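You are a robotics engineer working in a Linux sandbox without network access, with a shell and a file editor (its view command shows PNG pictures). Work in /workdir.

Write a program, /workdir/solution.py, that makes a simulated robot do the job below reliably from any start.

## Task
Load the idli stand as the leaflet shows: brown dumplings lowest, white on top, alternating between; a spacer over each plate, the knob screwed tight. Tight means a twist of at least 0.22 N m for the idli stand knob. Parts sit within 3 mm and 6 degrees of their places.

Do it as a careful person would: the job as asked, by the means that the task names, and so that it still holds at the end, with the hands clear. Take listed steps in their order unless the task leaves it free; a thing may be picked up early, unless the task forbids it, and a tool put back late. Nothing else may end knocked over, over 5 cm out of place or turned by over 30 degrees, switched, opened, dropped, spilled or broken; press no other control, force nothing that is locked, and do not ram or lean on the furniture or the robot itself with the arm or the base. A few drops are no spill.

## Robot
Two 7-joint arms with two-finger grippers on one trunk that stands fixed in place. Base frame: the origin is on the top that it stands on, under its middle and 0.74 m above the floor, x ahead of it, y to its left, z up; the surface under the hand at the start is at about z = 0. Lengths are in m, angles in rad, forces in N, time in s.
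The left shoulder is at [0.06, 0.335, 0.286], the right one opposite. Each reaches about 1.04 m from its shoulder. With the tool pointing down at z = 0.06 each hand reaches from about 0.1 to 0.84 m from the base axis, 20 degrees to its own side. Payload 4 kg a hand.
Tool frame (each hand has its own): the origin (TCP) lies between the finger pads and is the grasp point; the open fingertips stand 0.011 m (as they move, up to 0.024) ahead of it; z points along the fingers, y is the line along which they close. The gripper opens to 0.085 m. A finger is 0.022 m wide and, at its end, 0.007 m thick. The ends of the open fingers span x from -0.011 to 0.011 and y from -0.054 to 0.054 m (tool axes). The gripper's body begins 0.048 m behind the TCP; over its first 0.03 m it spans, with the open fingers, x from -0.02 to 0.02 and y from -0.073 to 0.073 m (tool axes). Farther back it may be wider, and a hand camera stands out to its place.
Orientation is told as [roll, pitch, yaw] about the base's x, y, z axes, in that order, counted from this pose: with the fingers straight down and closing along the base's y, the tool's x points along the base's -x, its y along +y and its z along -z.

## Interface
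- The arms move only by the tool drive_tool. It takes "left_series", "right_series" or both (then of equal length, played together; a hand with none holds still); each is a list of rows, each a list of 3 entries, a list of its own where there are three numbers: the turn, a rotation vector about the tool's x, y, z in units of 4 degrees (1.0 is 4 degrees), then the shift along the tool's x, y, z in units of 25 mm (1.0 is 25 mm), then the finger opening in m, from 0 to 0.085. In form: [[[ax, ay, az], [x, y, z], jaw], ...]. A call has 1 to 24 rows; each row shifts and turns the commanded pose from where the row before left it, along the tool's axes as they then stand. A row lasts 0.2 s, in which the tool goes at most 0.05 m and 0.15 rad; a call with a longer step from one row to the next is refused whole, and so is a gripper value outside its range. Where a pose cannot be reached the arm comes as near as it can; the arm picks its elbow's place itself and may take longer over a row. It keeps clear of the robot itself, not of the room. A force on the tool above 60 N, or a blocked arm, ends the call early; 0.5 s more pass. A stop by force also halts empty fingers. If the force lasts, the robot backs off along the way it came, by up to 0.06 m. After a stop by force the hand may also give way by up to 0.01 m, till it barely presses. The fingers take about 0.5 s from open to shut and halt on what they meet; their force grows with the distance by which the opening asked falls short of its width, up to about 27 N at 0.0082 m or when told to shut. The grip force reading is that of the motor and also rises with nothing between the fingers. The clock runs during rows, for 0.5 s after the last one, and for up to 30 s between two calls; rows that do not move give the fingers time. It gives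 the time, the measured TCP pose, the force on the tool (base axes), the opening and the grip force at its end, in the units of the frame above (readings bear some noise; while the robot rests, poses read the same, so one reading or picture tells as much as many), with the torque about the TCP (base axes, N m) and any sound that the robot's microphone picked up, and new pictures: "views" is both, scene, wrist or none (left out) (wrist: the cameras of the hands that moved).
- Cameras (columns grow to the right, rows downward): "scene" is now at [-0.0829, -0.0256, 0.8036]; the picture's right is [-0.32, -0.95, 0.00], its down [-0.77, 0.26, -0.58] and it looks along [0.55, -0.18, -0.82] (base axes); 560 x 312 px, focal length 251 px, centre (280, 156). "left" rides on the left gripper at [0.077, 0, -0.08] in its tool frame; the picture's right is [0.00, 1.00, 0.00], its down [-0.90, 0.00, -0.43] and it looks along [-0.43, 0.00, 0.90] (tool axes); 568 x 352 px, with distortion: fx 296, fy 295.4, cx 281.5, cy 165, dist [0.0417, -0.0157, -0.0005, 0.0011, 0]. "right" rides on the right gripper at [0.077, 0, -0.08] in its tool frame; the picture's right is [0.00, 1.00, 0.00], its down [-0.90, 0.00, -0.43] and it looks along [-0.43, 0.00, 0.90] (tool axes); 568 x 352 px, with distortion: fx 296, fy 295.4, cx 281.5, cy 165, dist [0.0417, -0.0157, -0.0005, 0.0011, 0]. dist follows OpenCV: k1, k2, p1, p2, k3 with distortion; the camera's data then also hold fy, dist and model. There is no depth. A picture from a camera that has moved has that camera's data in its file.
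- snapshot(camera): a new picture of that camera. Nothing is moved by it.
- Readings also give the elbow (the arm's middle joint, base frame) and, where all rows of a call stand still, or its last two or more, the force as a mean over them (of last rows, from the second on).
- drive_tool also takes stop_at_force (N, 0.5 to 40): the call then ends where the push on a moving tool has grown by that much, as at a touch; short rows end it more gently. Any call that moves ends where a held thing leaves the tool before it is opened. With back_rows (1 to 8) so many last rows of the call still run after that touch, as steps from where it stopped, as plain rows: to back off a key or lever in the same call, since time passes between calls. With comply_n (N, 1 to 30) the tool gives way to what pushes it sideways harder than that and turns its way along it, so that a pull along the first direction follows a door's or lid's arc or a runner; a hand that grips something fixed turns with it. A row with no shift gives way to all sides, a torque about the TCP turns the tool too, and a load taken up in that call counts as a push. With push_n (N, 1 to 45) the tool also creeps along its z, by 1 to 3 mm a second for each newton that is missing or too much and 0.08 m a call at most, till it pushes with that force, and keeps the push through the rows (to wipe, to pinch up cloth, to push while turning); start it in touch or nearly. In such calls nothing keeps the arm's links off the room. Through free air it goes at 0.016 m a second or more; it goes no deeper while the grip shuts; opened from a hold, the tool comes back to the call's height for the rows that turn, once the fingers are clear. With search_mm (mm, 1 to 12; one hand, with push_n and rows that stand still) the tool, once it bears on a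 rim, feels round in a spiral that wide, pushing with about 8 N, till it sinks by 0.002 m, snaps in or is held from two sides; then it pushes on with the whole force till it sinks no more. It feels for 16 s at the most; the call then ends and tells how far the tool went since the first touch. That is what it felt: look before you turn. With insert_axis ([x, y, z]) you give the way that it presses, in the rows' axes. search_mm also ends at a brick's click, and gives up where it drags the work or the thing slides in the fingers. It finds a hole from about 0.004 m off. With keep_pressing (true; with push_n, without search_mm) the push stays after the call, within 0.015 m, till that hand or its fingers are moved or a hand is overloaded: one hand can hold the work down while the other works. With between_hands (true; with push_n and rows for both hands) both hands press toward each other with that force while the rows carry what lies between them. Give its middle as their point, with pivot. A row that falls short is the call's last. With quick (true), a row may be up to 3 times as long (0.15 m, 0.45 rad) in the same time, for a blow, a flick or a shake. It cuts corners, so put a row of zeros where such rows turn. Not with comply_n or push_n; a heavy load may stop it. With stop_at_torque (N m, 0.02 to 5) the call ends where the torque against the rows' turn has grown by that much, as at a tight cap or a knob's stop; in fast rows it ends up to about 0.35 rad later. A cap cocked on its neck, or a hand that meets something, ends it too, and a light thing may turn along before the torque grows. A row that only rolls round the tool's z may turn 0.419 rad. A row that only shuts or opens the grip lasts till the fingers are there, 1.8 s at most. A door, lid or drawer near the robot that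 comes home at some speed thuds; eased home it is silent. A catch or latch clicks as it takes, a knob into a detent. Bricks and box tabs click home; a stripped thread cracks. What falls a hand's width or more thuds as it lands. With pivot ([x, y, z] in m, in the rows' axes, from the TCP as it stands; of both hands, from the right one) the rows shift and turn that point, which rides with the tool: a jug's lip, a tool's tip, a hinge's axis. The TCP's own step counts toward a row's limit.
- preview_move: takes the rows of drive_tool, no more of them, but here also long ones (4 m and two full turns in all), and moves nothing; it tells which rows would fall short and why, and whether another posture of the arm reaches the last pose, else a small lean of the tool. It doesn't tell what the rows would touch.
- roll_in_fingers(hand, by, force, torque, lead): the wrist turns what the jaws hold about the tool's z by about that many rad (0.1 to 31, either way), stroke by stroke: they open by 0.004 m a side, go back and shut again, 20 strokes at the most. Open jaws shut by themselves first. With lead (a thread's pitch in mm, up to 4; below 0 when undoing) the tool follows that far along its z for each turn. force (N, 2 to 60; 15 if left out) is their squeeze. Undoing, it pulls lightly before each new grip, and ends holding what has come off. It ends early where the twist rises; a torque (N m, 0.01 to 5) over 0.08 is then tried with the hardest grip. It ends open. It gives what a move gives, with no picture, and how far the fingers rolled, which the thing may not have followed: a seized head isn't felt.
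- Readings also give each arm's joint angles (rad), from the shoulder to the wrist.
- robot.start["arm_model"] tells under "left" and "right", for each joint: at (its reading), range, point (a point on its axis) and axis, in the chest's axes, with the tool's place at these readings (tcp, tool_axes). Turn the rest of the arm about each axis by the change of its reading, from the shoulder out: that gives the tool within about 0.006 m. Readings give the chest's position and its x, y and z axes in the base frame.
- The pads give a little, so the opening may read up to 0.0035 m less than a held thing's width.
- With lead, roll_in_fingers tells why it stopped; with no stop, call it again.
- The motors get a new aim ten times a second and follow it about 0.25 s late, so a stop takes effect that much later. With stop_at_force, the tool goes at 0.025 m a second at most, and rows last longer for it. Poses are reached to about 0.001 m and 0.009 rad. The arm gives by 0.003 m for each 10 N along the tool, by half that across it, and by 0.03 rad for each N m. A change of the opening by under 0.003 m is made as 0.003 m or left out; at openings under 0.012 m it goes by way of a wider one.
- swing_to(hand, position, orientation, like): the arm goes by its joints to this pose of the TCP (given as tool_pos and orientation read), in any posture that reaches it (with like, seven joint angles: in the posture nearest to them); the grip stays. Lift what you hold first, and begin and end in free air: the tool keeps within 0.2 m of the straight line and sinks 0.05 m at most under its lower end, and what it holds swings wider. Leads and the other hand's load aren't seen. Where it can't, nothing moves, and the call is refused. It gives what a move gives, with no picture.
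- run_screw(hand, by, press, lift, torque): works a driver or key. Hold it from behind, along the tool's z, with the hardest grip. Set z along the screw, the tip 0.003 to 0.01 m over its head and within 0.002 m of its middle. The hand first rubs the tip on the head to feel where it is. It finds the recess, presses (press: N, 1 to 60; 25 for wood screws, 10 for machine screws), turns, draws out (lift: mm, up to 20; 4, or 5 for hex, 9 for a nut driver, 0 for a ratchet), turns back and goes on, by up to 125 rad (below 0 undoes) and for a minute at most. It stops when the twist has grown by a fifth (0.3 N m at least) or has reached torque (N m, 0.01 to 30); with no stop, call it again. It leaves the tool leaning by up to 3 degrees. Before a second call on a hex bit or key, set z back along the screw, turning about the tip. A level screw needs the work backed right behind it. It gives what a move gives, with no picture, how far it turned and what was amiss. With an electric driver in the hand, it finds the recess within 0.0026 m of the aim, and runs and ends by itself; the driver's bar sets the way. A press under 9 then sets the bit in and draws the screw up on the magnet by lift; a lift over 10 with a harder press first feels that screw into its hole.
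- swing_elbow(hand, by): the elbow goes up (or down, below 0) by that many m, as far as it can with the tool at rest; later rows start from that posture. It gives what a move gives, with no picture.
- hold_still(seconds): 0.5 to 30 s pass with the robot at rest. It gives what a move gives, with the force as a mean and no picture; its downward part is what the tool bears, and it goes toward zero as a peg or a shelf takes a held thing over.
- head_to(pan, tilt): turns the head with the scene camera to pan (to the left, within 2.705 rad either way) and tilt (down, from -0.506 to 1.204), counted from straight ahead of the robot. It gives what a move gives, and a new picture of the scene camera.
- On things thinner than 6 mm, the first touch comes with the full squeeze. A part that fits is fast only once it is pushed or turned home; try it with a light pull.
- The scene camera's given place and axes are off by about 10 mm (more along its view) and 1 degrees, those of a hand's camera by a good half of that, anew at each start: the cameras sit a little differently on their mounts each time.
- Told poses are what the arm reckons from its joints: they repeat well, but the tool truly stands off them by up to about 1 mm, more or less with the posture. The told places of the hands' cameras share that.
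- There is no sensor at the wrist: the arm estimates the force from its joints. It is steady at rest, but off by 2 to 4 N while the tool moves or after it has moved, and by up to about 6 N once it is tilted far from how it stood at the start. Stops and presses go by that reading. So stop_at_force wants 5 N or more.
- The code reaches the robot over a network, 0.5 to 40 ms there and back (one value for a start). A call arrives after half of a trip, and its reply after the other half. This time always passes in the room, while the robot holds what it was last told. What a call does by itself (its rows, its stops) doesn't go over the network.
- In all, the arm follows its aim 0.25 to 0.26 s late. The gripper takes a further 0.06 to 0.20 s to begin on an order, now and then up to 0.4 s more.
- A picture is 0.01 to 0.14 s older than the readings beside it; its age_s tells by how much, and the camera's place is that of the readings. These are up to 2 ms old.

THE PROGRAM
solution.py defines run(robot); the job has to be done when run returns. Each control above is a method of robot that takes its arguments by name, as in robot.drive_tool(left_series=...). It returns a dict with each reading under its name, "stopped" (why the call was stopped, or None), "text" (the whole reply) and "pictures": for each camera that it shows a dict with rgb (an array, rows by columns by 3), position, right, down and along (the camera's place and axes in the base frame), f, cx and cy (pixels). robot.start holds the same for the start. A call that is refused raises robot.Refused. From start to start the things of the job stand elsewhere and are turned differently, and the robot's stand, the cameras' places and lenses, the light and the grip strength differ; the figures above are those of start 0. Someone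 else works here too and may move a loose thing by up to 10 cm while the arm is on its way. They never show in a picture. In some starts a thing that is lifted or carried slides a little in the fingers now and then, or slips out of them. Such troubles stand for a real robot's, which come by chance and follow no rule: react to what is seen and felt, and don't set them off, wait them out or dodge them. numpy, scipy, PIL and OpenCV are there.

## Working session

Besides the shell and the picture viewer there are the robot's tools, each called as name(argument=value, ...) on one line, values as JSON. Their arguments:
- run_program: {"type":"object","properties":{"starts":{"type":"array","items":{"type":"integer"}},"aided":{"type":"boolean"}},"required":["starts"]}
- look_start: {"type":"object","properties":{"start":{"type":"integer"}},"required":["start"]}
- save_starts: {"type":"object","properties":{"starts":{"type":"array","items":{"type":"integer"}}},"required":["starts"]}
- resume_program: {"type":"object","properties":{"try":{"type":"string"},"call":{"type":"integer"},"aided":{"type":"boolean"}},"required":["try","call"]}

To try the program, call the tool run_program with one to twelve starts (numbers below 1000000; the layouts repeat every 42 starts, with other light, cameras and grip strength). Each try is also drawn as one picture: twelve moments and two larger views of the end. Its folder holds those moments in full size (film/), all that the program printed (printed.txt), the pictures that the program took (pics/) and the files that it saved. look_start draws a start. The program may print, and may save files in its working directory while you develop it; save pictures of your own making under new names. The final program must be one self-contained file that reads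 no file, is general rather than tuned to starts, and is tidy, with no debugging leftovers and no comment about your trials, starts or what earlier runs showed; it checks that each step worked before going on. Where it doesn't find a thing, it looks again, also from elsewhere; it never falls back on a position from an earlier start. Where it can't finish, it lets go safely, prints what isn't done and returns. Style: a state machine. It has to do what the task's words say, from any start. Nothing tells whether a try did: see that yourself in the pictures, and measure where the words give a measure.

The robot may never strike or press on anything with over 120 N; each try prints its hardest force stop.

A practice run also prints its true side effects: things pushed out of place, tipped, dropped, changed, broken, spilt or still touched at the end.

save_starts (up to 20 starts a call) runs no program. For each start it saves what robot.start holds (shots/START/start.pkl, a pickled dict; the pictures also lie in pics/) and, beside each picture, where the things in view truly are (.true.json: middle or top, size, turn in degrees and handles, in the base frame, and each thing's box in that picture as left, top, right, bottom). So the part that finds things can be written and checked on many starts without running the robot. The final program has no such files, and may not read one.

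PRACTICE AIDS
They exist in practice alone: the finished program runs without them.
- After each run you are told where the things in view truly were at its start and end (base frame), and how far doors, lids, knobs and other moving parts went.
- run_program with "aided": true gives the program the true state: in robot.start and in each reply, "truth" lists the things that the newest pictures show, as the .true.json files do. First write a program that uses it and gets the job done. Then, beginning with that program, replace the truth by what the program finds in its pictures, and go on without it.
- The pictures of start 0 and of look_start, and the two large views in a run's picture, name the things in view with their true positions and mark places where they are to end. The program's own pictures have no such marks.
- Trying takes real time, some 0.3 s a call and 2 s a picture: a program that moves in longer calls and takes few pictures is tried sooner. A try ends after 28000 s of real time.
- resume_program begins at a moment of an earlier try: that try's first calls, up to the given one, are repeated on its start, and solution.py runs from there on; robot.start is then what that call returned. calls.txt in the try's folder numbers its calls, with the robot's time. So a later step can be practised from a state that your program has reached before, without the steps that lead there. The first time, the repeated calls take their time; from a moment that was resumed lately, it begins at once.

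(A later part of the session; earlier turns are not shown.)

```bash
cd /workdir; cat src/k_rig.py; sed -n 1,330p src/m_job.py
```

```text
# ---------------------------------------------------------------- moving and looking

ARM_GIVE = 0.0006           # m by which the commanded pose leads the tool for each N of push
SOFT_HOLD = 0.45            # N of grip force that empty fingers at rest do not read
STILL = (np.zeros(3), np.zeros(3))


class Trouble(Exception):
    """A step did not go as planned; the state machine looks again and tries anew."""


def finger_hulls(opening):
    """Corner points, in the tool frame, of convex pieces that cover the fingers in a picture."""
    tip, half = fingertip(opening), opening / 2
    pad = [(x, half + y, tip - z) for x in (-0.0115, 0.0115) for y in (-0.0005, 0.008) for z in (-0.0005, 0.04)]
    link = [(x, y, z) for x in (-0.015, 0.015) for y, z in (
        (half + 0.002, tip - 0.022), (half + 0.016, tip - 0.018), (0.075, -0.055), (half + 0.002, -0.06))]
    return [np.array(piece) * (1, side, 1) for piece in (pad, link) for side in (-1, 1)]


class Hand:
    """One arm with its gripper and camera."""

    def __init__(self, rig, side):
        self.rig, self.side = rig, side
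        self.arm = Arm(rig.robot.start, side)
        self.mount = None       # the correction of the camera's told pose, once measured
        self.load = None        # the part that it holds, in the tool frame
        self.opening = 0.085
        self.aim = self.pose

    def reading(self, name):
        return np.array(self.rig.state[f"{self.side}_{name}"], float)

    @property
    def pose(self):
        return self.reading("tool_pos"), axes_from_angles(self.reading("orientation"))

    @property
    def joints(self):
        return self.reading("joint angles")

    @property
    def width(self):
        return float(self.reading("width"))

    @property
    def held(self):
        """The part that it holds, in the base frame."""
        return self.load.carried_to(*self.pose)

    def feels_load(self):
        """Whether the fingers press on something."""
        if self.load.kind in DUMPLINGS:
            return self.squeeze(self.opening)
        return self.width > 0.005 and self.reading("grasp_force") > 10

    def balls(self):
        return np.vstack([hand_balls(self.width)] + ([self.load.balls()] if self.load else []))

    def play(self, rows, **options):
        """Drives rows of (turn, shift) in tool axes; returns why they were stopped, or None."""
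        series = [[np.divide(spin, 4 * DEG).tolist(), np.divide(shift, 0.025).tolist(), self.opening]
                  for spin, shift in rows]
        stopped = None
        while series and not stopped:
            stopped = self.rig.call("drive_tool", **{f"{self.side}_series": series[:24]}, **options)["stopped"]
            series = series[24:]
        if stopped and self.load and "left the tool" in stopped:
            self.aim = self.pose
            raise Trouble(f"the {self.load.kind.name} slipped")
        return stopped

    def move(self, position, axes=None, step=0.025, **options):
        """Goes straight to a pose. Returns why the move was stopped, or None."""
        start, start_axes = self.aim
        axes = start_axes if axes is None else axes
        spin = rotation_vector(start_axes.T @ axes)
        count = max(1, int(np.ceil(max(np.linalg.norm(position - start) / step, np.linalg.norm(spin) / 0.1))))
        stopped = self.play([(spin / count, (position - start) / count @ start_axes @ rotation(spin * i / count))
                             for i in range(count)], **options)
        there = np.linalg.norm(self.pose[0] - position) < 0.004 and not stopped
        self.aim = (np.array(position), axes) if there else self.pose
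        return stopped

    def rise(self, height, **options):
        return self.move(self.aim[0] + height * UP, **options)

    def reach(self, target, axes=None, point=np.zeros(3), within=0.0006, **options):
        """Brings a point of the tool frame to a target, and corrects what the readings show to be left."""
        axes = self.aim[1] if axes is None else axes
        stopped = self.move(target - axes @ point, axes, **options)
        for tolerance in (0.012, 0.006, 0.004):
            error = target - self.pose[0] - self.pose[1] @ point
            if stopped or np.linalg.norm(error) > tolerance:
                raise Trouble(f"the {self.side} hand did not get there ({stopped or 'it fell short'})")
            if np.abs(error).max() < within:
                break
            stopped = self.move(self.aim[0] + 0.8 * error)

    def grip(self, opening):
        self.opening = float(opening)
        self.play([STILL] * 2)

    def squeeze(self, opening):
        """Closes on something soft and gives the fingers time to come to rest; whether they then feel it."""
        self.opening = opening
        forces = []
        for count in (8, 2, 2, 2, 2):
            forces = [] if self.play([STILL] * count) else forces + [self.reading("grasp_force")]
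            if len(forces) > 1 and SOFT_HOLD < max(forces) and max(forces[-2:]) < 4:
                return True
        return False

    def roll(self, angle, step=0.4, **options):
        """Turns about the tool's z, with any push built up first. Returns whether a rising twist stopped it."""
        count = int(np.ceil(abs(angle) / step))
        push = options.get("push_n", 0)
        still = [STILL] * (4 if push else 0)
        stopped = self.play(still + [(angle / count * UP, np.zeros(3)) for _ in range(count)], **options)
        position, axes = self.pose
        self.aim = (position if stopped else position + ARM_GIVE * push * axes[:, 2] if push else self.aim[0]), axes
        return bool(stopped) and "torque" in stopped

    def roll_left(self, direction):
        """How far the wrist can still roll that way (+1 or -1) about the tool's z."""
        ends = np.sort(self.arm.limits[6] * self.arm.sign[6] * direction)
        return ends[1] - 0.15 - self.joints[6] * self.arm.sign[6] * direction

    def press_down(self, force):
        self.play([STILL] * 4, push_n=force, insert_axis=(-UP @ self.pose[1]).tolist())
        self.aim = self.pose[0] - ARM_GIVE * force * UP, self.aim[1]

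    def nudge_down(self, force):
        """Presses down for a moment, then eases off."""
        before = self.pose[0][2]
        self.press_down(force)
        if self.pose[0][2] < before - 0.003:
            self.aim = self.pose[0], self.aim[1]
        else:
            self.rise(ARM_GIVE * force)

    def swing(self, joints, splits=2):
        """Goes to a posture by the joints; in halves where the whole is refused."""
        position, axes = self.arm.forward(joints)[:2]
        try:
            reply = self.rig.call("swing_to", hand=self.side, position=position.tolist(),
                                  orientation=angles_from_axes(axes).tolist(), like=joints.tolist())
        except Trouble:
            if not splits:
                raise
            for stop in ((self.joints + joints) / 2, joints):
                self.swing(stop, splits - 1)
            return
        self.aim = position, axes
        if reply["stopped"] or np.linalg.norm(self.pose[0] - position) > 0.008:
            self.aim = self.pose
            raise Trouble(f"the {self.side} arm's swing was stopped ({reply['stopped']})")

    def look(self):
        view = self.close_up(self.rig.robot.snapshot(camera=self.side)["pictures"][self.side])
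        return self.rig.masked(view, self)

    def close_up(self, picture):
        """A picture of this hand's camera, in which only the fingers count as being in the way."""
        view, (position, axes) = View(picture, self.mount), self.pose
        for piece in finger_hulls(self.width):
            view.cover(position + piece @ axes.T)
        return view


class Rig:
    """The robot: its two hands, its head and its latest readings."""

    def __init__(self, robot):
        self.robot = robot
        self.state = robot.start
        self.hands = {side: Hand(self, side) for side in SIDES}

    def call(self, name, **arguments):
        try:
            self.state = getattr(self.robot, name)(**arguments)
        except self.robot.Refused as refusal:
            raise Trouble(f"{name} was refused ({refusal})") from None
        return self.state

    def masked(self, view, carrier=None):
        """Marks where the robot itself shows in a picture taken by a hand or by the head."""
        view.hide(np.array([(x, y, z, 0.7 * radius) for x, y, radius, top in TRUNK[1:]
                            for z in np.arange(0.02, top, 0.04)] + [(0, 0, 0.01, 0.06)]))
        for hand in self.hands.values():
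            view.hide(np.array([(*hand.arm.shoulder[:2], z, 0.05) for z in np.arange(0.02, 0.32, 0.04)]))
            if hand is not carrier:
                view.hide(hand.arm.balls(hand.joints, hand_balls(hand.width)))
        return view

    def look_from_head(self, pan, tilt):
        return self.masked(View(self.call("head_to", pan=pan, tilt=tilt)["pictures"]["scene"]))


# ---------------------------------------------------------------- the job

@dataclass(frozen=True)
class Step:
    """One part of the leaflet's build."""
    kind: Kind
    tier: int
    well: int = 0

    def __str__(self):
        return "the knob" if self.kind is KNOB else f"{self.kind.name} of tier {self.tier + 1}"


FILLINGS = ((BROWN,) * 4, (BROWN, WHITE) * 2, (WHITE,) * 4)
RECIPE = [step for tier, filling in enumerate(FILLINGS) for step in (
    Step(PLATE, tier), Step(SPACER, tier), *(Step(kind, tier, well) for well, kind in enumerate(filling)))]
RECIPE.append(Step(KNOB, len(FILLINGS)))

MOST_TRIES, MOST_TROUBLES, MOST_TRANSFERS = 12, 60, 25
SNUG = 0.0022               # how near to the middle of its well a dumpling has to be seen
PITCH = 0.00125
SEAT_TWIST, PROOF_TWIST = 0.45, 0.33

State = Enum("State", "SURVEY SEARCH LOCATE INSPECT CALIBRATE CHOOSE AIM PICK CARRY THREAD FILL SCREW TIGHTEN "
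                      "CHECK RECOVER PUT_BACK SET_DOWN FINISH GIVE_UP END")


class Job:
    """The state machine. Each state is the method of that name, and returns the next state."""

    def __init__(self, robot):
        self.rig = Rig(robot)
        self.world = World({side: hand.arm for side, hand in self.rig.hands.items()})
        self.hand = self.rig.hands["right"]     # the hand at work; the other one is parked
        self.plan = None                        # the transfer under way
        self.done = 0                           # steps of the recipe that are done
        self.tries = 0                          # setbacks at the present step
        self.fumbles = 0                        # setbacks with the part that is in the hand
        self.troubles = 0
        self.transfers = 0                      # parts that were moved to other places than the stand
        self.hints = []                         # where missing parts were last known to be
        self.searches = 0                       # searches that did not find every part
        self.written_off = 0                    # parts that the last search did not find
        self.unsure = False                     # whether a part went to the stand and has not been checked
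        self.astray = False                     # whether the stand was missed at its place
        self.tight = False                      # whether the knob has borne the proof twist

    def run(self):
        state = State.SURVEY
        while state is not State.END:
            try:
                state = getattr(self, state.name.lower())()
            except Trouble as trouble:
                print(f"{state.name}: {trouble}")
                self.tries += 1
                self.troubles += 1
                if state in (State.FINISH, State.GIVE_UP):
                    state = State.END
                elif self.tries > MOST_TRIES or self.troubles > MOST_TROUBLES:
                    state = State.GIVE_UP
                else:
                    state = State.RECOVER if self.world.tray else State.SURVEY

    # ------------------------------------------------------------ helpers

    def joints(self):
        return {side: hand.joints for side, hand in self.rig.hands.items()}

    def goal(self):
        """Where the present step's part belongs, by the latest look at the stand."""
        step, top = RECIPE[self.done], self.world.top()
        seat = at_height(top.at, COLLAR_TOP + TIER * step.tier)
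        if step.kind is PLATE:
            first = self.world.stack[0] if self.world.stack else top
            return Thing(PLATE, seat, turn(2, first.yaw + 45 * DEG * step.tier))
        if step.kind in DUMPLINGS:
            return Thing(step.kind, well_of(top, step.well))
        return Thing(step.kind, seat + HUB_TOP * UP * (step.kind is SPACER))

    def building(self):
        """Whether the transfer under way goes onto the stand, rather than to a spot on the table."""
        return self.world.on_stand(self.plan.goal)

    def follow(self, hand, goal, obstacles):
        """Swings a hand to a posture; False if there is no free way."""
        if travel_cost(hand.joints, goal) < 0.02:
            return True
        upright = hand.pose[1].T @ UP if hand.load else None
        stops = route(hand.arm, obstacles, hand.joints, goal, hand.balls(), upright)
        for joints in stops or []:
            hand.swing(joints)
        return stops is not None

    def park(self, hand):
        other, rest = self.rig.hands[opposite(hand.side)], self.world.parked[hand.side]
        if travel_cost(hand.joints, rest) > 0.3 and not self.follow(
                hand, rest, self.world.obstacles((other.side, other.joints))):
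            raise Trouble(f"no free way to park the {hand.side} arm")

    def try_travel(self, side, joints):
        """Makes this the hand at work and takes it to a posture; False if there is no free way."""
        self.park(self.rig.hands[opposite(side)])
        self.hand = self.rig.hands[side]
        return self.follow(self.hand, joints, self.world.around(side))

    def travel(self, side, joints):
        if not self.try_travel(side, joints):
            raise Trouble(f"no free way for the {side} arm")

    def reluctance(self, side):
        """A cost for changing to the other hand; a higher one if its camera has yet to be measured."""
        if side == self.hand.side:
            return 0.0
        return 1.5 if self.rig.hands[side].mount is None and self.hand.mount is not None else 0.5

    def tour(self, side, choices):
        """Pictures from some of these postures, each as unlike the earlier ones as can be."""
        choices = np.reshape(choices, (-1, 7))
        positions, axes = self.world.arms[side].forward(choices)[:2]
        traits = np.c_[axes[:, :, 0], 2 * axes[:, :, 2], 6 * positions]
        novelty = np.full(len(choices), 3.0)
        for _ in range(min(len(choices), 10)):
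            best = np.argmax(novelty - 0.12 * travel_cost(choices, self.rig.hands[side].joints))
            novelty = np.minimum(novelty, np.linalg.norm(traits - traits[best], axis=1))
            if self.try_travel(side, choices[best]):
                yield self.hand.look()

    def look_at(self, point, distance, sides=SIDES, leans=(20, 40, 60)):
        """A picture of a point from above, by the hand that gets one most easily; None if neither does."""
        options = [(cost + 0.3 * travel_cost(joints, self.rig.hands[side].joints) + self.reluctance(side), side, joints)
                   for side in sides for cost, joints in self.world.viewpoints(side, point, distance, leans)]
        for _, side, joints in sorted(options, key=lambda option: option[0])[:12:4]:
            if self.try_travel(side, joints):
                return self.hand.look()
        return None

    def aim_anew(self, goal):
        """Gives the held part another goal; False if the hand has no good way down to it."""
        world, hand, plan = self.world, self.hand, self.plan
        headings = HEADINGS
        if world.keyed(goal):
            headings = plan.pick_heading + goal.yaw - plan.part.yaw + np.arange(4) * 90 * DEG
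        rated = world.approaches(hand.side, goal, plan.place_lean, headings, world.around(hand.side))
        costs = np.nan_to_num(rated.cost + 0.3 * travel_cost(rated.joints, hand.joints), nan=np.inf).ravel()
        if costs.min() < 7:
            plan.goal, plan.place_joints = goal, rated.joints.reshape(-1, 7)[costs.argmin()]
        return costs.min() < 7

    def observe(self, view):
        before = list(self.world.loose)
        self.world.observe(view)
        self.hints += [part.at for part in before if part not in self.world.loose]

    def forget(self, part):
        """Strikes a part off the list, so that it is looked for anew."""
        if part in self.world.loose:
            self.world.loose.remove(part)
        self.world.fallen |= part.upset or bool(self.world.plate_under(part))
        self.hints.append(part.at)

    def missing(self):
        return sum(max(self.world.lacking(kind), 0) for kind in SUPPLY) + (self.world.stand is None)

    # ------------------------------------------------------------ getting to know the table

    def survey(self):
        """Finds the table, the leaflet and the tray, and gets both arms out of the way."""
        world = self.world
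        views = [self.rig.masked(View(self.rig.robot.snapshot(camera="scene")["pictures"]["scene"]))]
        for hand in self.rig.hands.values():
            hand.move(at_height(hand.pose[0], 0.45), step=0.04)
        views += [self.rig.look_from_head(pan, 0.95) for pan in (-0.7, 0.7, 0.0)]
        world.table, world.leaflet = find_leaflet(views, find_table(views))
        world.choose_parking()
        tray = find_tray(views, world.table.centre, 0.7, 0.006)
        view = self.look_at(world.leaflet.world((0, -LEAFLET_DEPTH / 2, 0)), 0.42)
        if view:
            rough, world.leaflet = world.leaflet, refine_leaflet([view], world.leaflet)
            world.table = Patch(world.table.centre + world.leaflet.centre - rough.centre,
                                world.leaflet.heading, TABLE_SIZE)
        self.look_at_tray(tray.centre)
        return State.SEARCH

    def look_at_tray(self, around):
        view = self.look_at(around, 0.40)
        if view is None:
            raise Trouble("neither hand can look at the tray")
        self.world.tray = find_tray([view], around, 0.24, 0.002)
        self.observe(view)

    def search(self):
        """Looks over the table, closer and from elsewhere each round, until no part is missing."""
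        world, hints = self.world, []
        if world.lacking(BROWN) + world.lacking(WHITE) > 0 and any(world.tray.inset(hint) > 0 for hint in self.hints):
            self.look_at_tray(world.tray.centre)
        for hint in reversed(self.hints):
            if len(hints) < 3 and all(gap(hint, other) > 0.08 for other in hints):
                hints.append(at_height(hint, 0))
        looks = [(hint, distance) for distance in (0.30, 0.40) for hint in hints]
        aside = 0.06 * min(self.searches, 1) * flat(2.4 * self.searches)
        for distance, columns, rows in ((0.40, (0, -0.3, 0.3), (0.08, -0.18)),
                                        (0.32, (-0.12, 0.12, -0.36, 0.36, -0.56, 0.56), (0.14, -0.08, -0.3))):
            looks += [(world.table.world((x, y, 0)) + aside, distance) for x in columns for y in rows]
        for point, distance in looks:
            if not self.missing():
                break
            view = self.look_at(point, distance)
            if view:
                self.observe(view)
        self.hints, self.written_off = [], self.missing()
        self.searches += self.written_off > 0
        if world.stand is None or not self.candidates():
            world.fallen, world.mirages = world.stand is not None, []
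            raise Trouble(f"nothing found for {RECIPE[self.done]}" if world.stand else "the stand is not found")
        return State.CHOOSE

    def locate(self):
        """Looks for the stand round its last place."""
        world = self.world
        for distance, leans in ((0.42, (20, 40, 60)), (0.34, (20, 40, 60)), (0.48, (0, 20))):
            view = self.look_at(world.top().at, distance, leans=leans)
            if view and world.follow_stand(view):
                self.astray = False
                return State.CHOOSE
        raise Trouble("the stand is not found")

    def inspect(self):
        """Looks at a part that has fallen from three sides, to learn how it lies."""
        world = self.world
        guess = next(part for part in world.loose if part.doubt)
        first = self.look_at(guess.middle, 0.17) or self.look_at(guess.middle, 0.28)
        side, part = self.hand.side, None
        if first:
            choices = [joints for cost, joints in world.viewpoints(side, guess.middle, 0.20, (-25, -15, 60))
                       if cost < 7 and world.in_sight(side, joints, guess)]
            part = attitude([first, *islice(self.tour(side, choices), 2)], guess)
        world.loose.remove(guess)
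        if part is None:
            world.mirages.append(guess)
            self.hints.append(guess.at)
            raise Trouble(f"there is no {guess.kind.name} where one seemed to lie")
        part.at[2] += world.floor(part) - part.bottom
        part.credit = 2
        world.loose.append(part)
        return State.CHOOSE

    def calibrate(self):
        """Measures how the camera sits on the hand, from several views of one plate."""
        world, side = self.world, self.plan.side
        offers = [(plate, [joints for distance in (0.19, 0.26, 0.37) for cost, joints in world.viewpoints(
            side, plate.middle, distance, (20, 42, 3)) if cost < 4])
            for plate in world.loose + [world.top()] if plate.kind is PLATE]
        offers = sorted((offer for offer in offers if len(offer[1]) >= 6),
                        key=lambda offer: len(offer[1]) / (3 if offer[0] in world.stack else 1), reverse=True)
        if not offers:
            raise Trouble(f"the {side} hand has no good view of a plate")
        plate, choices = offers[self.tries % len(offers)]
        views, sightings = [], []
        for view in self.tour(side, choices):
            guess = Thing(PLATE, plate.at, sightings[0].thing.axes) if sightings else plate
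            sighting = find_near(view, guess, STACKED, lambda s: recognised(s) and len(s.holes) >= 6)
            if sighting is None or gap(sighting.thing.at, plate.at) > 0.025:
                self.observe(view)
                if plate not in world.things():
                    raise Trouble("the plate to measure the camera by is not where it was")
            else:
                views.append(view)
                sightings.append(sighting)
            if len(views) == 7:
                break
        if len(views) < 4:
            raise Trouble("the plate's holes do not show well enough")
        sightings[0].thing = Thing(PLATE, at_height(sightings[0].thing.at, plate.at[2]), turn(2, sightings[0].thing.yaw))
        mount, scatter = calibrate(views, sightings)
        if scatter > 1.6:
            raise Trouble("the pictures of the plate disagree")
        self.hand.mount = mount
        self.look_at_tray(world.tray.centre)
        return State.CHOOSE

    # ------------------------------------------------------------ deciding

    def candidates(self):
        """The loose parts that would do for the present step: any that lie on a plate, or else all."""
        world = self.world
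        parts = [part for part in world.loose if part.kind is RECIPE[self.done].kind]
        strays = list(filter(world.on_stand, parts)) or list(filter(world.plate_under, parts))
        return sorted(strays or parts, key=lambda part: gap(part.at, self.goal().at))

    def workable(self, options):
        """The first of these transfers for which there is a free way; later ones after setbacks."""
        world, unlike = self.world, []
        for option in sorted(options, key=lambda option: option.cost + self.reluctance(option.side)):
            if all(option.side != other.side or travel_cost(option.pick_joints, other.pick_joints)
                   + travel_cost(option.place_joints, other.place_joints) > 0.8 for other in unlike):
                unlike.append(option)
        unlike = [option for option in unlike if option.cost < unlike[0].cost + 4]
        skip = self.tries // 2 % max(len(unlike), 1)
        for option in (unlike[skip:] + unlike[:skip])[:5]:
            arm, part = world.arms[option.side], option.part
            position, axes = arm.forward(option.pick_joints)[:2]
            load = part.seen_from(position - world.hover(part) * UP, axes)
            if (route(arm, world.around(option.side), self.joints()[option.side], option.pick_joints, hand_balls(0.085))
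                    and route(arm, world.around(option.side, [part]), option.pick_joints, option.place_joints,
                              np.vstack([hand_balls(part.kind.width), load.balls()]), axes.T @ UP)):
                return option
        return None

    def staging(self, part, goal=None):
        """A transfer that puts a part on a free spot, upright, and where it can be taken for a given goal."""
        world = self.world
        if part.upset:
            return self.workable(world.turnings(part, self.joints()))
        for point in world.free_spots(part, (part.at + (goal or part).at) / 2, 25):
            moved = Thing(part.kind, point, turn(2, part.yaw))
            if goal:
                world.loose.remove(part)
                onward = world.transfers(moved, goal, world.parked)
                world.loose.append(part)
                if not onward or onward[0].cost > 5.5 or gap(point, part.at) < 0.05:
                    continue
            plan = self.workable(world.transfers(part, moved, self.joints()))
            if plan:
                return plan
        return None

    def preparation(self):
        """A transfer that is needed before building: the stand into reach, or a small part away from it."""
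        world = self.world
```

```bash
cd /workdir; sed -n 330,760p src/m_job.py
```

```text
        world = self.world
        if not world.can_build_at(world.stand.at):
            spots = world.stand.at + np.vstack([ring(radius, 0, 16) for radius in (0.02, 0.03, 0.04, 0.046)])
            for point in spots:
                plan = world.can_build_at(point, 2.0) and self.workable(
                    world.transfers(world.stand, Thing(STAND, point), self.joints()))
                if plan:
                    return plan
        for part in world.loose:
            if part.kind in (SPACER, KNOB) and not world.stays_in_reach(part):
                seat = Thing(part.kind, at_height(world.stand.at, COLLAR_TOP + TIER * (3 if part.kind is KNOB else 0.6)))
                plan = self.staging(part, seat)
                if plan:
                    return plan
        return None

    def choose(self):
        """Picks the next transfer: strays off the plates, toppled parts upright, then the recipe's step."""
        world = self.world
        if self.done == len(RECIPE):
            return State.FINISH
        if self.astray:
            return State.LOCATE
        if world.stand and any(part.doubt for part in world.loose):
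            return State.INSPECT
        self.written_off = min(self.written_off, self.missing())
        if self.missing() > self.written_off or not world.stand or not self.candidates():
            return State.SEARCH
        goal, parts = self.goal(), [part for part in self.candidates() if not part.upset]
        in_the_way = [part for part in world.loose if part not in parts and (
            world.on_stand(part) or goal.kind is PLATE and world.plate_under(part))]
        if in_the_way:
            plans = (self.staging(part) for part in in_the_way)
        elif parts and goal.kind.rests and np.linalg.norm(parts[0].at - goal.at) < SNUG:
            world.loose.remove(parts[0])
            return State.CHECK
        else:
            plans = chain((self.staging(part) for part in world.loose if part.upset),
                          [self.preparation()] if self.done == 0 else [],
                          (self.workable(world.transfers(part, goal, self.joints())) for part in parts),
                          (self.staging(part, goal) for part in parts))
        self.plan = next(filter(None, plans), None)
        if self.plan is None:
            for part in in_the_way or self.candidates():
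                self.forget(part)
            raise Trouble(f"no way found to place {RECIPE[self.done]}")
        if self.rig.hands[self.plan.side].mount is None:
            return State.CALIBRATE
        return State.AIM if self.plan.goal.kind is PLATE and self.building() else State.PICK

    # ------------------------------------------------------------ one transfer

    def aim(self):
        """Finds the rod from where the plate will be held, as the plate will hide it."""
        self.travel(self.plan.side, self.plan.place_joints)
        self.expect_stand(self.hand.look())
        return State.PICK

    def expect_stand(self, view):
        """Follows the stand in a picture, which has to show it where the transfer under way leads."""
        self.astray = self.world.follow_stand(view) is None
        if self.astray or gap(self.goal().at, self.plan.goal.at) > 0.012:
            raise Trouble("the stand is not where it was")

    def sight_part(self, view, part):
        """A loose part as a picture from just above shows it, or None."""
        world = self.world
        if part.upset:
            pointing = bearing((0, 0), part.axes[:, 2])
            return attitude([view], part, [(part.tilt, pointing + off * DEG) for off in (0, -7, 7)])
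        accept = (lambda sighting: in_place(sighting, part)) if world.on_stand(part) else confirmed
        sighting = find_near(view, part, STANDING, accept, [other for other in world.things() if other is not part])
        if sighting is None and part.kind is BROWN and world.fallen:
            return attitude([view], part, [(0.0, 0.0)])
        return sighting and sighting.thing

    def pick(self):
        """Looks at the part from above, takes it and lifts it."""
        world, plan = self.world, self.plan
        part, kind, planned = plan.part, plan.part.kind, plan.part.at.copy()
        self.travel(plan.side, plan.pick_joints)
        hand = self.hand
        view = hand.look()
        seen = self.sight_part(view, part)
        if seen is None:
            self.forget(part)
            self.observe(view)
            raise Trouble(f"the {kind.name} is not where it was")
        part.at, part.axes, part.credit = seen.at, seen.axes, 2
        if gap(part.at, planned) > 0.012 and not world.plate_under(part) and not world.on_stand(part):
            part.at[2] += world.ground(part.middle) - part.bottom
            part.doubt = world.fallen and bool(kind.rests)
        self.observe(view)
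        free = world.approaches(plan.side, part, plan.pick_lean, np.array([plan.pick_heading]),
                                world.around(plan.side, [part]))
        if gap(part.at, planned) > 0.012 or not np.isfinite(free.cost).any():
            raise Trouble(f"the way down to the {kind.name} has to be planned anew")
        grip = world.grip(part, plan.pick_heading, plan.pick_lean)
        hand.opening = kind.clear
        hand.move(grip + world.hover(part) * UP, tool_axes(plan.pick_heading, plan.pick_lean))
        hand.reach(grip + 0.03 * UP)
        hand.reach(grip, step=0.008, stop_at_force=7)
        self.take_hold(hand, kind)
        hand.load = part.seen_from(*hand.pose)
        hand.load.at[1] -= hand.load.middle[1]
        self.fumbles = 0
        if part in world.loose:
            world.loose.remove(part)
        hand.rise(world.hover(part) if kind is not STAND else 0.01, step=0.015)
        return State.CARRY

    @staticmethod
    def take_hold(hand, kind):
        """Shuts the fingers on a rigid part; closes in on a dumpling by steps that cannot crush it."""
        if kind in DUMPLINGS:
            for opening in (0.034, 0.034, 0.033):
                hand.grip(0.041)
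                hand.grip(0.0375)
                if hand.squeeze(opening):
                    break
        else:
            hand.grip(0.0)
            if abs(hand.width - kind.width) > 0.004:
                raise Trouble(f"the fingers did not shut on the {kind.name}")

    def check_load(self, view):
        """Measures how the part sits in the fingers; False if it is not seen there."""
        hand, kind = self.hand, self.hand.load.kind
        if kind not in DUMPLINGS and abs(hand.width - kind.width) > 0.004:
            return False
        along = turn(2, bearing((0, 0), hand.pose[1][:, 1]))
        ways = (freedom((0.0005, 0.003, 0.003), (0.05, 0.02, 0.02), along) if kind is PLATE
                else freedom((0.0005, 0.001 if kind in DUMPLINGS else 0.002, 0.002), (), along))
        for reach in (0.003, 0.008):
            sighting = fit(hand.close_up(view.picture), hand.held, ways, reach)
            if in_fingers(sighting) and (kind not in DUMPLINGS or sighting.support > 0.8 or hand.feels_load()):
                hand.load = sighting.thing.seen_from(*hand.pose)
                return True
        return False

    def peek(self):
        """Looks past the held part, whether the stand is still where it was."""
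        world, hand, top = self.world, self.hand, self.world.top()
        leans = self.plan.place_lean / DEG - np.array([15, 30] if hand.load.kind is PLATE else [0, 15])
        options = [(cost + 0.3 * travel_cost(joints, hand.joints) + 0.6 * travel_cost(joints, self.plan.place_joints),
                    joints) for sight in PAST_LOAD for distance in (0.33, 0.40)
                   for cost, joints in world.viewpoints(hand.side, top.middle, distance, leans, sight, hand.balls())]
        for _ in range(2):
            if not options:
                break
            best = min(options, key=lambda option: option[0])[1]
            options = [option for option in options if travel_cost(option[1], best) > 0.5]
            if self.try_travel(hand.side, best):
                view = hand.look()
                view.cover(hand.held.place(1.05 * hand.held.skin(24)))
                self.astray = world.follow_stand(view, slack=0.009) is None
                if not self.astray:
                    break
        if self.astray:
            raise Trouble("the stand is not where it was")

    def carry(self):
        """Brings the part over its place, and looks at both."""
        hand, kind = self.hand, self.hand.load.kind
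        if kind is STAND:
            return State.SET_DOWN
        if self.building() and (kind is PLATE or self.astray):
            self.peek()
        if self.building() and gap(self.goal().at, self.plan.goal.at) > 0.008 and not self.aim_anew(self.goal()):
            return State.PUT_BACK
        self.travel(hand.side, self.plan.place_joints)
        if self.plan.goal.doubt:
            return State.SET_DOWN
        self.unsure = self.building()
        if kind is KNOB and self.building():
            hand.roll(-hand.roll_left(-1))
        view = hand.look()
        if not self.check_load(view):
            raise Trouble(f"the {kind.name} does not sit in the fingers as it did")
        if not self.building():
            return State.SET_DOWN
        if kind is not PLATE:
            view.cover(hand.held.place(1.1 * hand.held.skin(24)))
            self.expect_stand(view)
        return State.SCREW if kind is KNOB else State.FILL if kind in DUMPLINGS else State.THREAD

    def present(self, goal, z, **options):
        """Holds the part level over a goal, with its base at height z."""
        hand, part = self.hand, self.hand.held
        axes = Rotation.align_vectors([UP], [part.axes[:, 2]])[0].as_matrix() @ hand.pose[1]
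        if self.world.keyed(goal):
            axes = turn(2, wrap(goal.yaw - hand.load.carried_to(np.zeros(3), axes).yaw, 90 * DEG)) @ axes
        hand.reach(at_height(goal.at, z), axes, hand.load.at, **options)

    def headroom(self, goal):
        """How far the hand may go down, over a goal, till the held part or the fingers are just short of a touch."""
        hand = self.hand
        position, axes = hand.pose
        fingers = position[2] - finger_drop(goal.kind, np.arccos(min(-axes[2, 2], 1)))
        return min(hand.held.bottom - goal.at[2] - 0.002, fingers - self.world.deck(goal))

    def let_go(self, opening):
        """Opens the fingers and goes straight up from the part."""
        hand, part = self.hand, self.hand.held
        hand.load = None
        hand.grip(opening)
        hand.rise(self.world.hover(part))
        hand.grip(0.085)

    def feel_for_rod(self, goal):
        """Dabs the held part down, each time where the rod is likeliest, until it passes the rod's shoulder."""
        hand = self.hand
        offsets = level_grid((0, 0), 0.004, 0.00025)
        chance = 1 / (1 + (np.linalg.norm(offsets, axis=-1) / 0.0015) ** 2) ** 2
        for _ in range(24):
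            best = offsets.reshape(-1, 3)[ndimage.gaussian_filter(chance, 1.5, mode="constant").argmax()]
            self.present(Thing(goal.kind, goal.at + best, goal.axes), ROD_TOP + 0.005)
            hand.rise(-0.032, step=0.005, stop_at_force=5)
            miss = np.linalg.norm(offsets - at_height(hand.held.at - goal.at, 0), axis=-1)
            if hand.held.at[2] > (ROD_TOP + ROD_SHOULDER) / 2:
                chance *= 1 - 0.9 * np.exp(-(miss / 0.0012) ** 4)
            else:
                chance *= (1 - 0.85 * np.exp(-(miss / 0.0006) ** 4)) * (0.05 + np.exp(-(miss / 0.0018) ** 4))
                if hand.held.at[2] > ROD_SHOULDER - 0.007:
                    hand.nudge_down(8)
                if hand.held.at[2] < ROD_SHOULDER - 0.007:
                    return
            hand.rise(ROD_TOP + 0.005 - hand.held.at[2])
        raise Trouble(f"the {goal.kind.name} does not find the rod")

    def thread(self):
        """Lowers a plate or a spacer down the rod until it rests."""
        hand, goal = self.hand, self.goal()
        self.feel_for_rod(goal)
        for _ in range(5):
            hand.rise(goal.at[2] - 0.006 - hand.held.at[2], step=0.006, stop_at_force=6)
            stuck_at = hand.held.at[2]
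            if stuck_at < goal.at[2] + 0.003:
                break
            hand.nudge_down(10)
            if hand.held.at[2] > stuck_at - 0.003:
                if stuck_at < goal.at[2] + 0.009:
                    break
                hand.rise(0.004)
        else:
            raise Trouble(f"the {goal.kind.name} does not go down the rod")
        self.let_go(goal.kind.clear)
        return State.CHECK

    def fill(self):
        """Puts a dumpling into its well, after a close look at the plate."""
        hand, goal, top = self.hand, self.goal(), self.world.top()
        self.present(goal, goal.at[2] + 0.025)
        view = hand.look()
        view.cover(hand.held.place(1.1 * hand.held.skin(24)))
        cover_rod(view, self.world.stand)
        sighting = fit(view, top, STACKED, 0.003)
        if sighting and len(sighting.holes) >= 3:
            well = well_of(sighting.thing, RECIPE[self.done].well)
            if gap(well, goal.at) < 0.004:
                goal.at[:2] = well[:2]
        self.present(goal, hand.held.at[2] - self.headroom(goal), step=0.006, within=0.0005)
        self.let_go(0.044)
        return State.CHECK

    def screw(self):
        """Sets the knob on the rod and gives it the first turn, in which it has to sink."""
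        hand = self.hand
        self.present(self.goal(), ROD_TOP + 0.006, within=0.0004)
        hand.rise(-0.014, step=0.003, stop_at_force=6)
        hand.press_down(6)
        start, stroke = hand.pose[0][2], hand.roll_left(1)
        hand.roll(stroke, step=0.3, push_n=6)
        sunk = start - hand.pose[0][2]
        hand.move(hand.pose[0])
        if sunk < 0.4 * PITCH * stroke / (2 * np.pi):
            hand.roll(-hand.roll_left(-1))
            raise Trouble("the knob did not catch the thread")
        hand.load = None
        return State.TIGHTEN

    def tighten(self):
        """Runs the knob down stroke by stroke, pressing the stand to the table, and proves it tight."""
        seat = self.goal().at + 0.004 * UP + grip_offset(KNOB, 0.0, 0.0)
        if np.linalg.norm(self.hand.pose[0] - seat) > 0.02:
            self.travel(self.plan.side, self.plan.place_joints)
            self.expect_stand(self.hand.look())
            self.hand.reach(seat + 0.035 * UP)
        hand = self.hand

        def regrip(back):
            hand.move(hand.pose[0])
            hand.grip(KNOB.clear)
            if back:
                hand.roll(-hand.roll_left(-1))
            hand.reach(seat, tool_axes(bearing((0, 0), hand.pose[1][:, 0]), 0.0), within=0.001)
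            self.take_hold(hand, KNOB)

        for number in range(14):
            regrip(back=True)
            if hand.roll(hand.roll_left(1), step=0.3, push_n=10 if number < 4 else 20, stop_at_torque=SEAT_TWIST):
                regrip(back=hand.roll_left(1) < 1.2)
                if hand.roll(min(hand.roll_left(1), 1.8), step=0.09, push_n=20, stop_at_torque=PROOF_TWIST):
                    break
        else:
            raise Trouble("the knob does not get tight")
        self.tight = True
        hand.grip(KNOB.clear)
        hand.rise(0.07)
        hand.grip(0.085)
        return State.CHECK

    def sight_goal(self, view):
        """The present step's part at its place in a picture, or None."""
        world, kind = self.world, RECIPE[self.done].kind
        if kind is PLATE:
            return world.follow_stand(view, self.goal())
        if world.follow_stand(view) is None:
            return None
        if kind in DUMPLINGS:
            cover_rod(view, world.stand)
        goal = self.goal()
        if kind is KNOB and not self.tight:
            goal.at[2] += 0.004
        sighting = fit(view, goal, STANDING if kind in DUMPLINGS else STACKED, 0.006)
        return sighting if in_place(sighting, goal) else None

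    def check(self):
        """Looks whether the present step's part sits in its place; from elsewhere too, if it does not show."""
        world, kind = self.world, RECIPE[self.done].kind
        fresh, self.unsure = self.unsure, False
        views = chain([self.hand.look()] if fresh else [],
                      (self.look_at(self.goal().at, distance, [self.hand.side], leans)
                       for distance, leans in ((0.22, (20, 40)), (0.28, (0, 40)), (0.40, (20, 40, 60)))))
        for view in filter(None, views):
            sighting = self.sight_goal(view)
            if sighting:
                break
        else:
            self.hints.append(world.stand.at)
            world.fallen = True
            raise Trouble(f"{RECIPE[self.done]} is not seen in its place")
        if kind is KNOB and not self.tight:
            self.unsure = True
            return State.TIGHTEN
        part, goal = sighting.thing, self.goal()
        if kind in DUMPLINGS and fresh and (world.fallen or self.fumbles) and pleats(view, part) < 0.3:
            world.loose.append(Thing(kind, part.at, doubt=True))
            return State.CHOOSE
        if kind in DUMPLINGS and gap(part.at, goal.at) > SNUG or world.keyed(goal) and (
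                abs(wrap(part.yaw - goal.yaw, 90 * DEG)) > 3 * DEG):
            world.loose.append(Thing(kind, at_height(part.at, goal.at[2]), turn(2, part.yaw)))
            raise Trouble(f"{RECIPE[self.done]} has to be set right")
        world.stack.append(Thing(kind, goal.at, turn(2, part.yaw)))
        self.done, self.tries = self.done + 1, 0
        self.observe(view)
        return State.CHOOSE

    # ------------------------------------------------------------ when it goes otherwise

    def recover(self):
        """Gets the hand clear, and finds out whether it still has its part."""
        world, hand = self.world, self.hand
        hand.aim = hand.pose
        self.fumbles += 1
        if not hand.load:
            hand.grip(max(hand.opening, hand.width + 0.012) if hand.width < 0.07 else 0.085)
        near = world.stand and gap(hand.pose[0], world.stand.at) < 0.15
        height = max((ROD_TOP + 0.07 if near else 0.12) - hand.pose[0][2], 0.005)
        if hand.rise(height, step=0.015, stop_at_force=12) and hand.load:
            self.let_go(hand.load.kind.clear)
        if hand.load and not self.check_load(hand.look()):
            self.fumbles += 1
            if not hand.feels_load():
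                self.hints += [self.plan.part.at, hand.held.at]
                hand.load, world.fallen = None, True
        if hand.load:
            return State.CARRY if self.fumbles < 3 else State.PUT_BACK
        hand.grip(0.085)
        return State.CHECK if self.unsure else State.CHOOSE

    def put_back(self):
        """Takes a part that cannot go on to its goal to a free place, where it can be taken anew."""
        part = self.plan.part
        for point in self.world.free_spots(part, part.at, 30):
            goal = Thing(part.kind, point, doubt=bool(part.kind.rests))
            if self.aim_anew(goal) and self.try_travel(self.hand.side, self.plan.place_joints):
                self.unsure = False
                return State.SET_DOWN
        raise Trouble(f"there is no place to put the {part.kind.name} down")

    def set_down(self):
        """Puts the held part on the table or on the tray."""
        world, hand, goal = self.world, self.hand, self.plan.goal
        if goal.doubt or goal.kind in DUMPLINGS:
            hand.reach(goal.at + 0.05 * UP, point=hand.load.middle, within=0.002)
            hand.rise(-self.headroom(goal), step=0.005, stop_at_force=6)
        else:
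            above = 0.01 if goal.kind is STAND else 0.03
            self.present(goal, goal.at[2] + above)
            hand.rise(-above - 0.008, step=0.004, stop_at_force=5)
        self.let_go(goal.kind.clear)
        if goal.kind is STAND:
            world.stand.at = goal.at
        else:
            goal.credit = 2
            world.loose.append(goal)
        self.observe(hand.look())
        self.transfers += 1
        return State.CHOOSE if self.transfers < MOST_TRANSFERS else State.GIVE_UP

    def finish(self):
        self.park(self.hand)
        print("The idli stand is loaded and its knob is tight.")
        return State.END

    def give_up(self):
        """Sets down what is in the hand, gets clear and tells what is left."""
        print(f"Not done: {RECIPE[self.done]} and the {len(RECIPE) - self.done - 1} steps after it.")
        hand = self.hand
        hand.aim = hand.pose
        if hand.load:
            hand.rise(-hand.held.at[2], step=0.006, stop_at_force=5)
            hand.load = None
        hand.grip(min(hand.width + 0.02, 0.085))
        hand.move(at_height(hand.pose[0], max(hand.pose[0][2], ROD_TOP + 0.09)))
        return State.END


def run(robot):
    Job(robot).run()
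```

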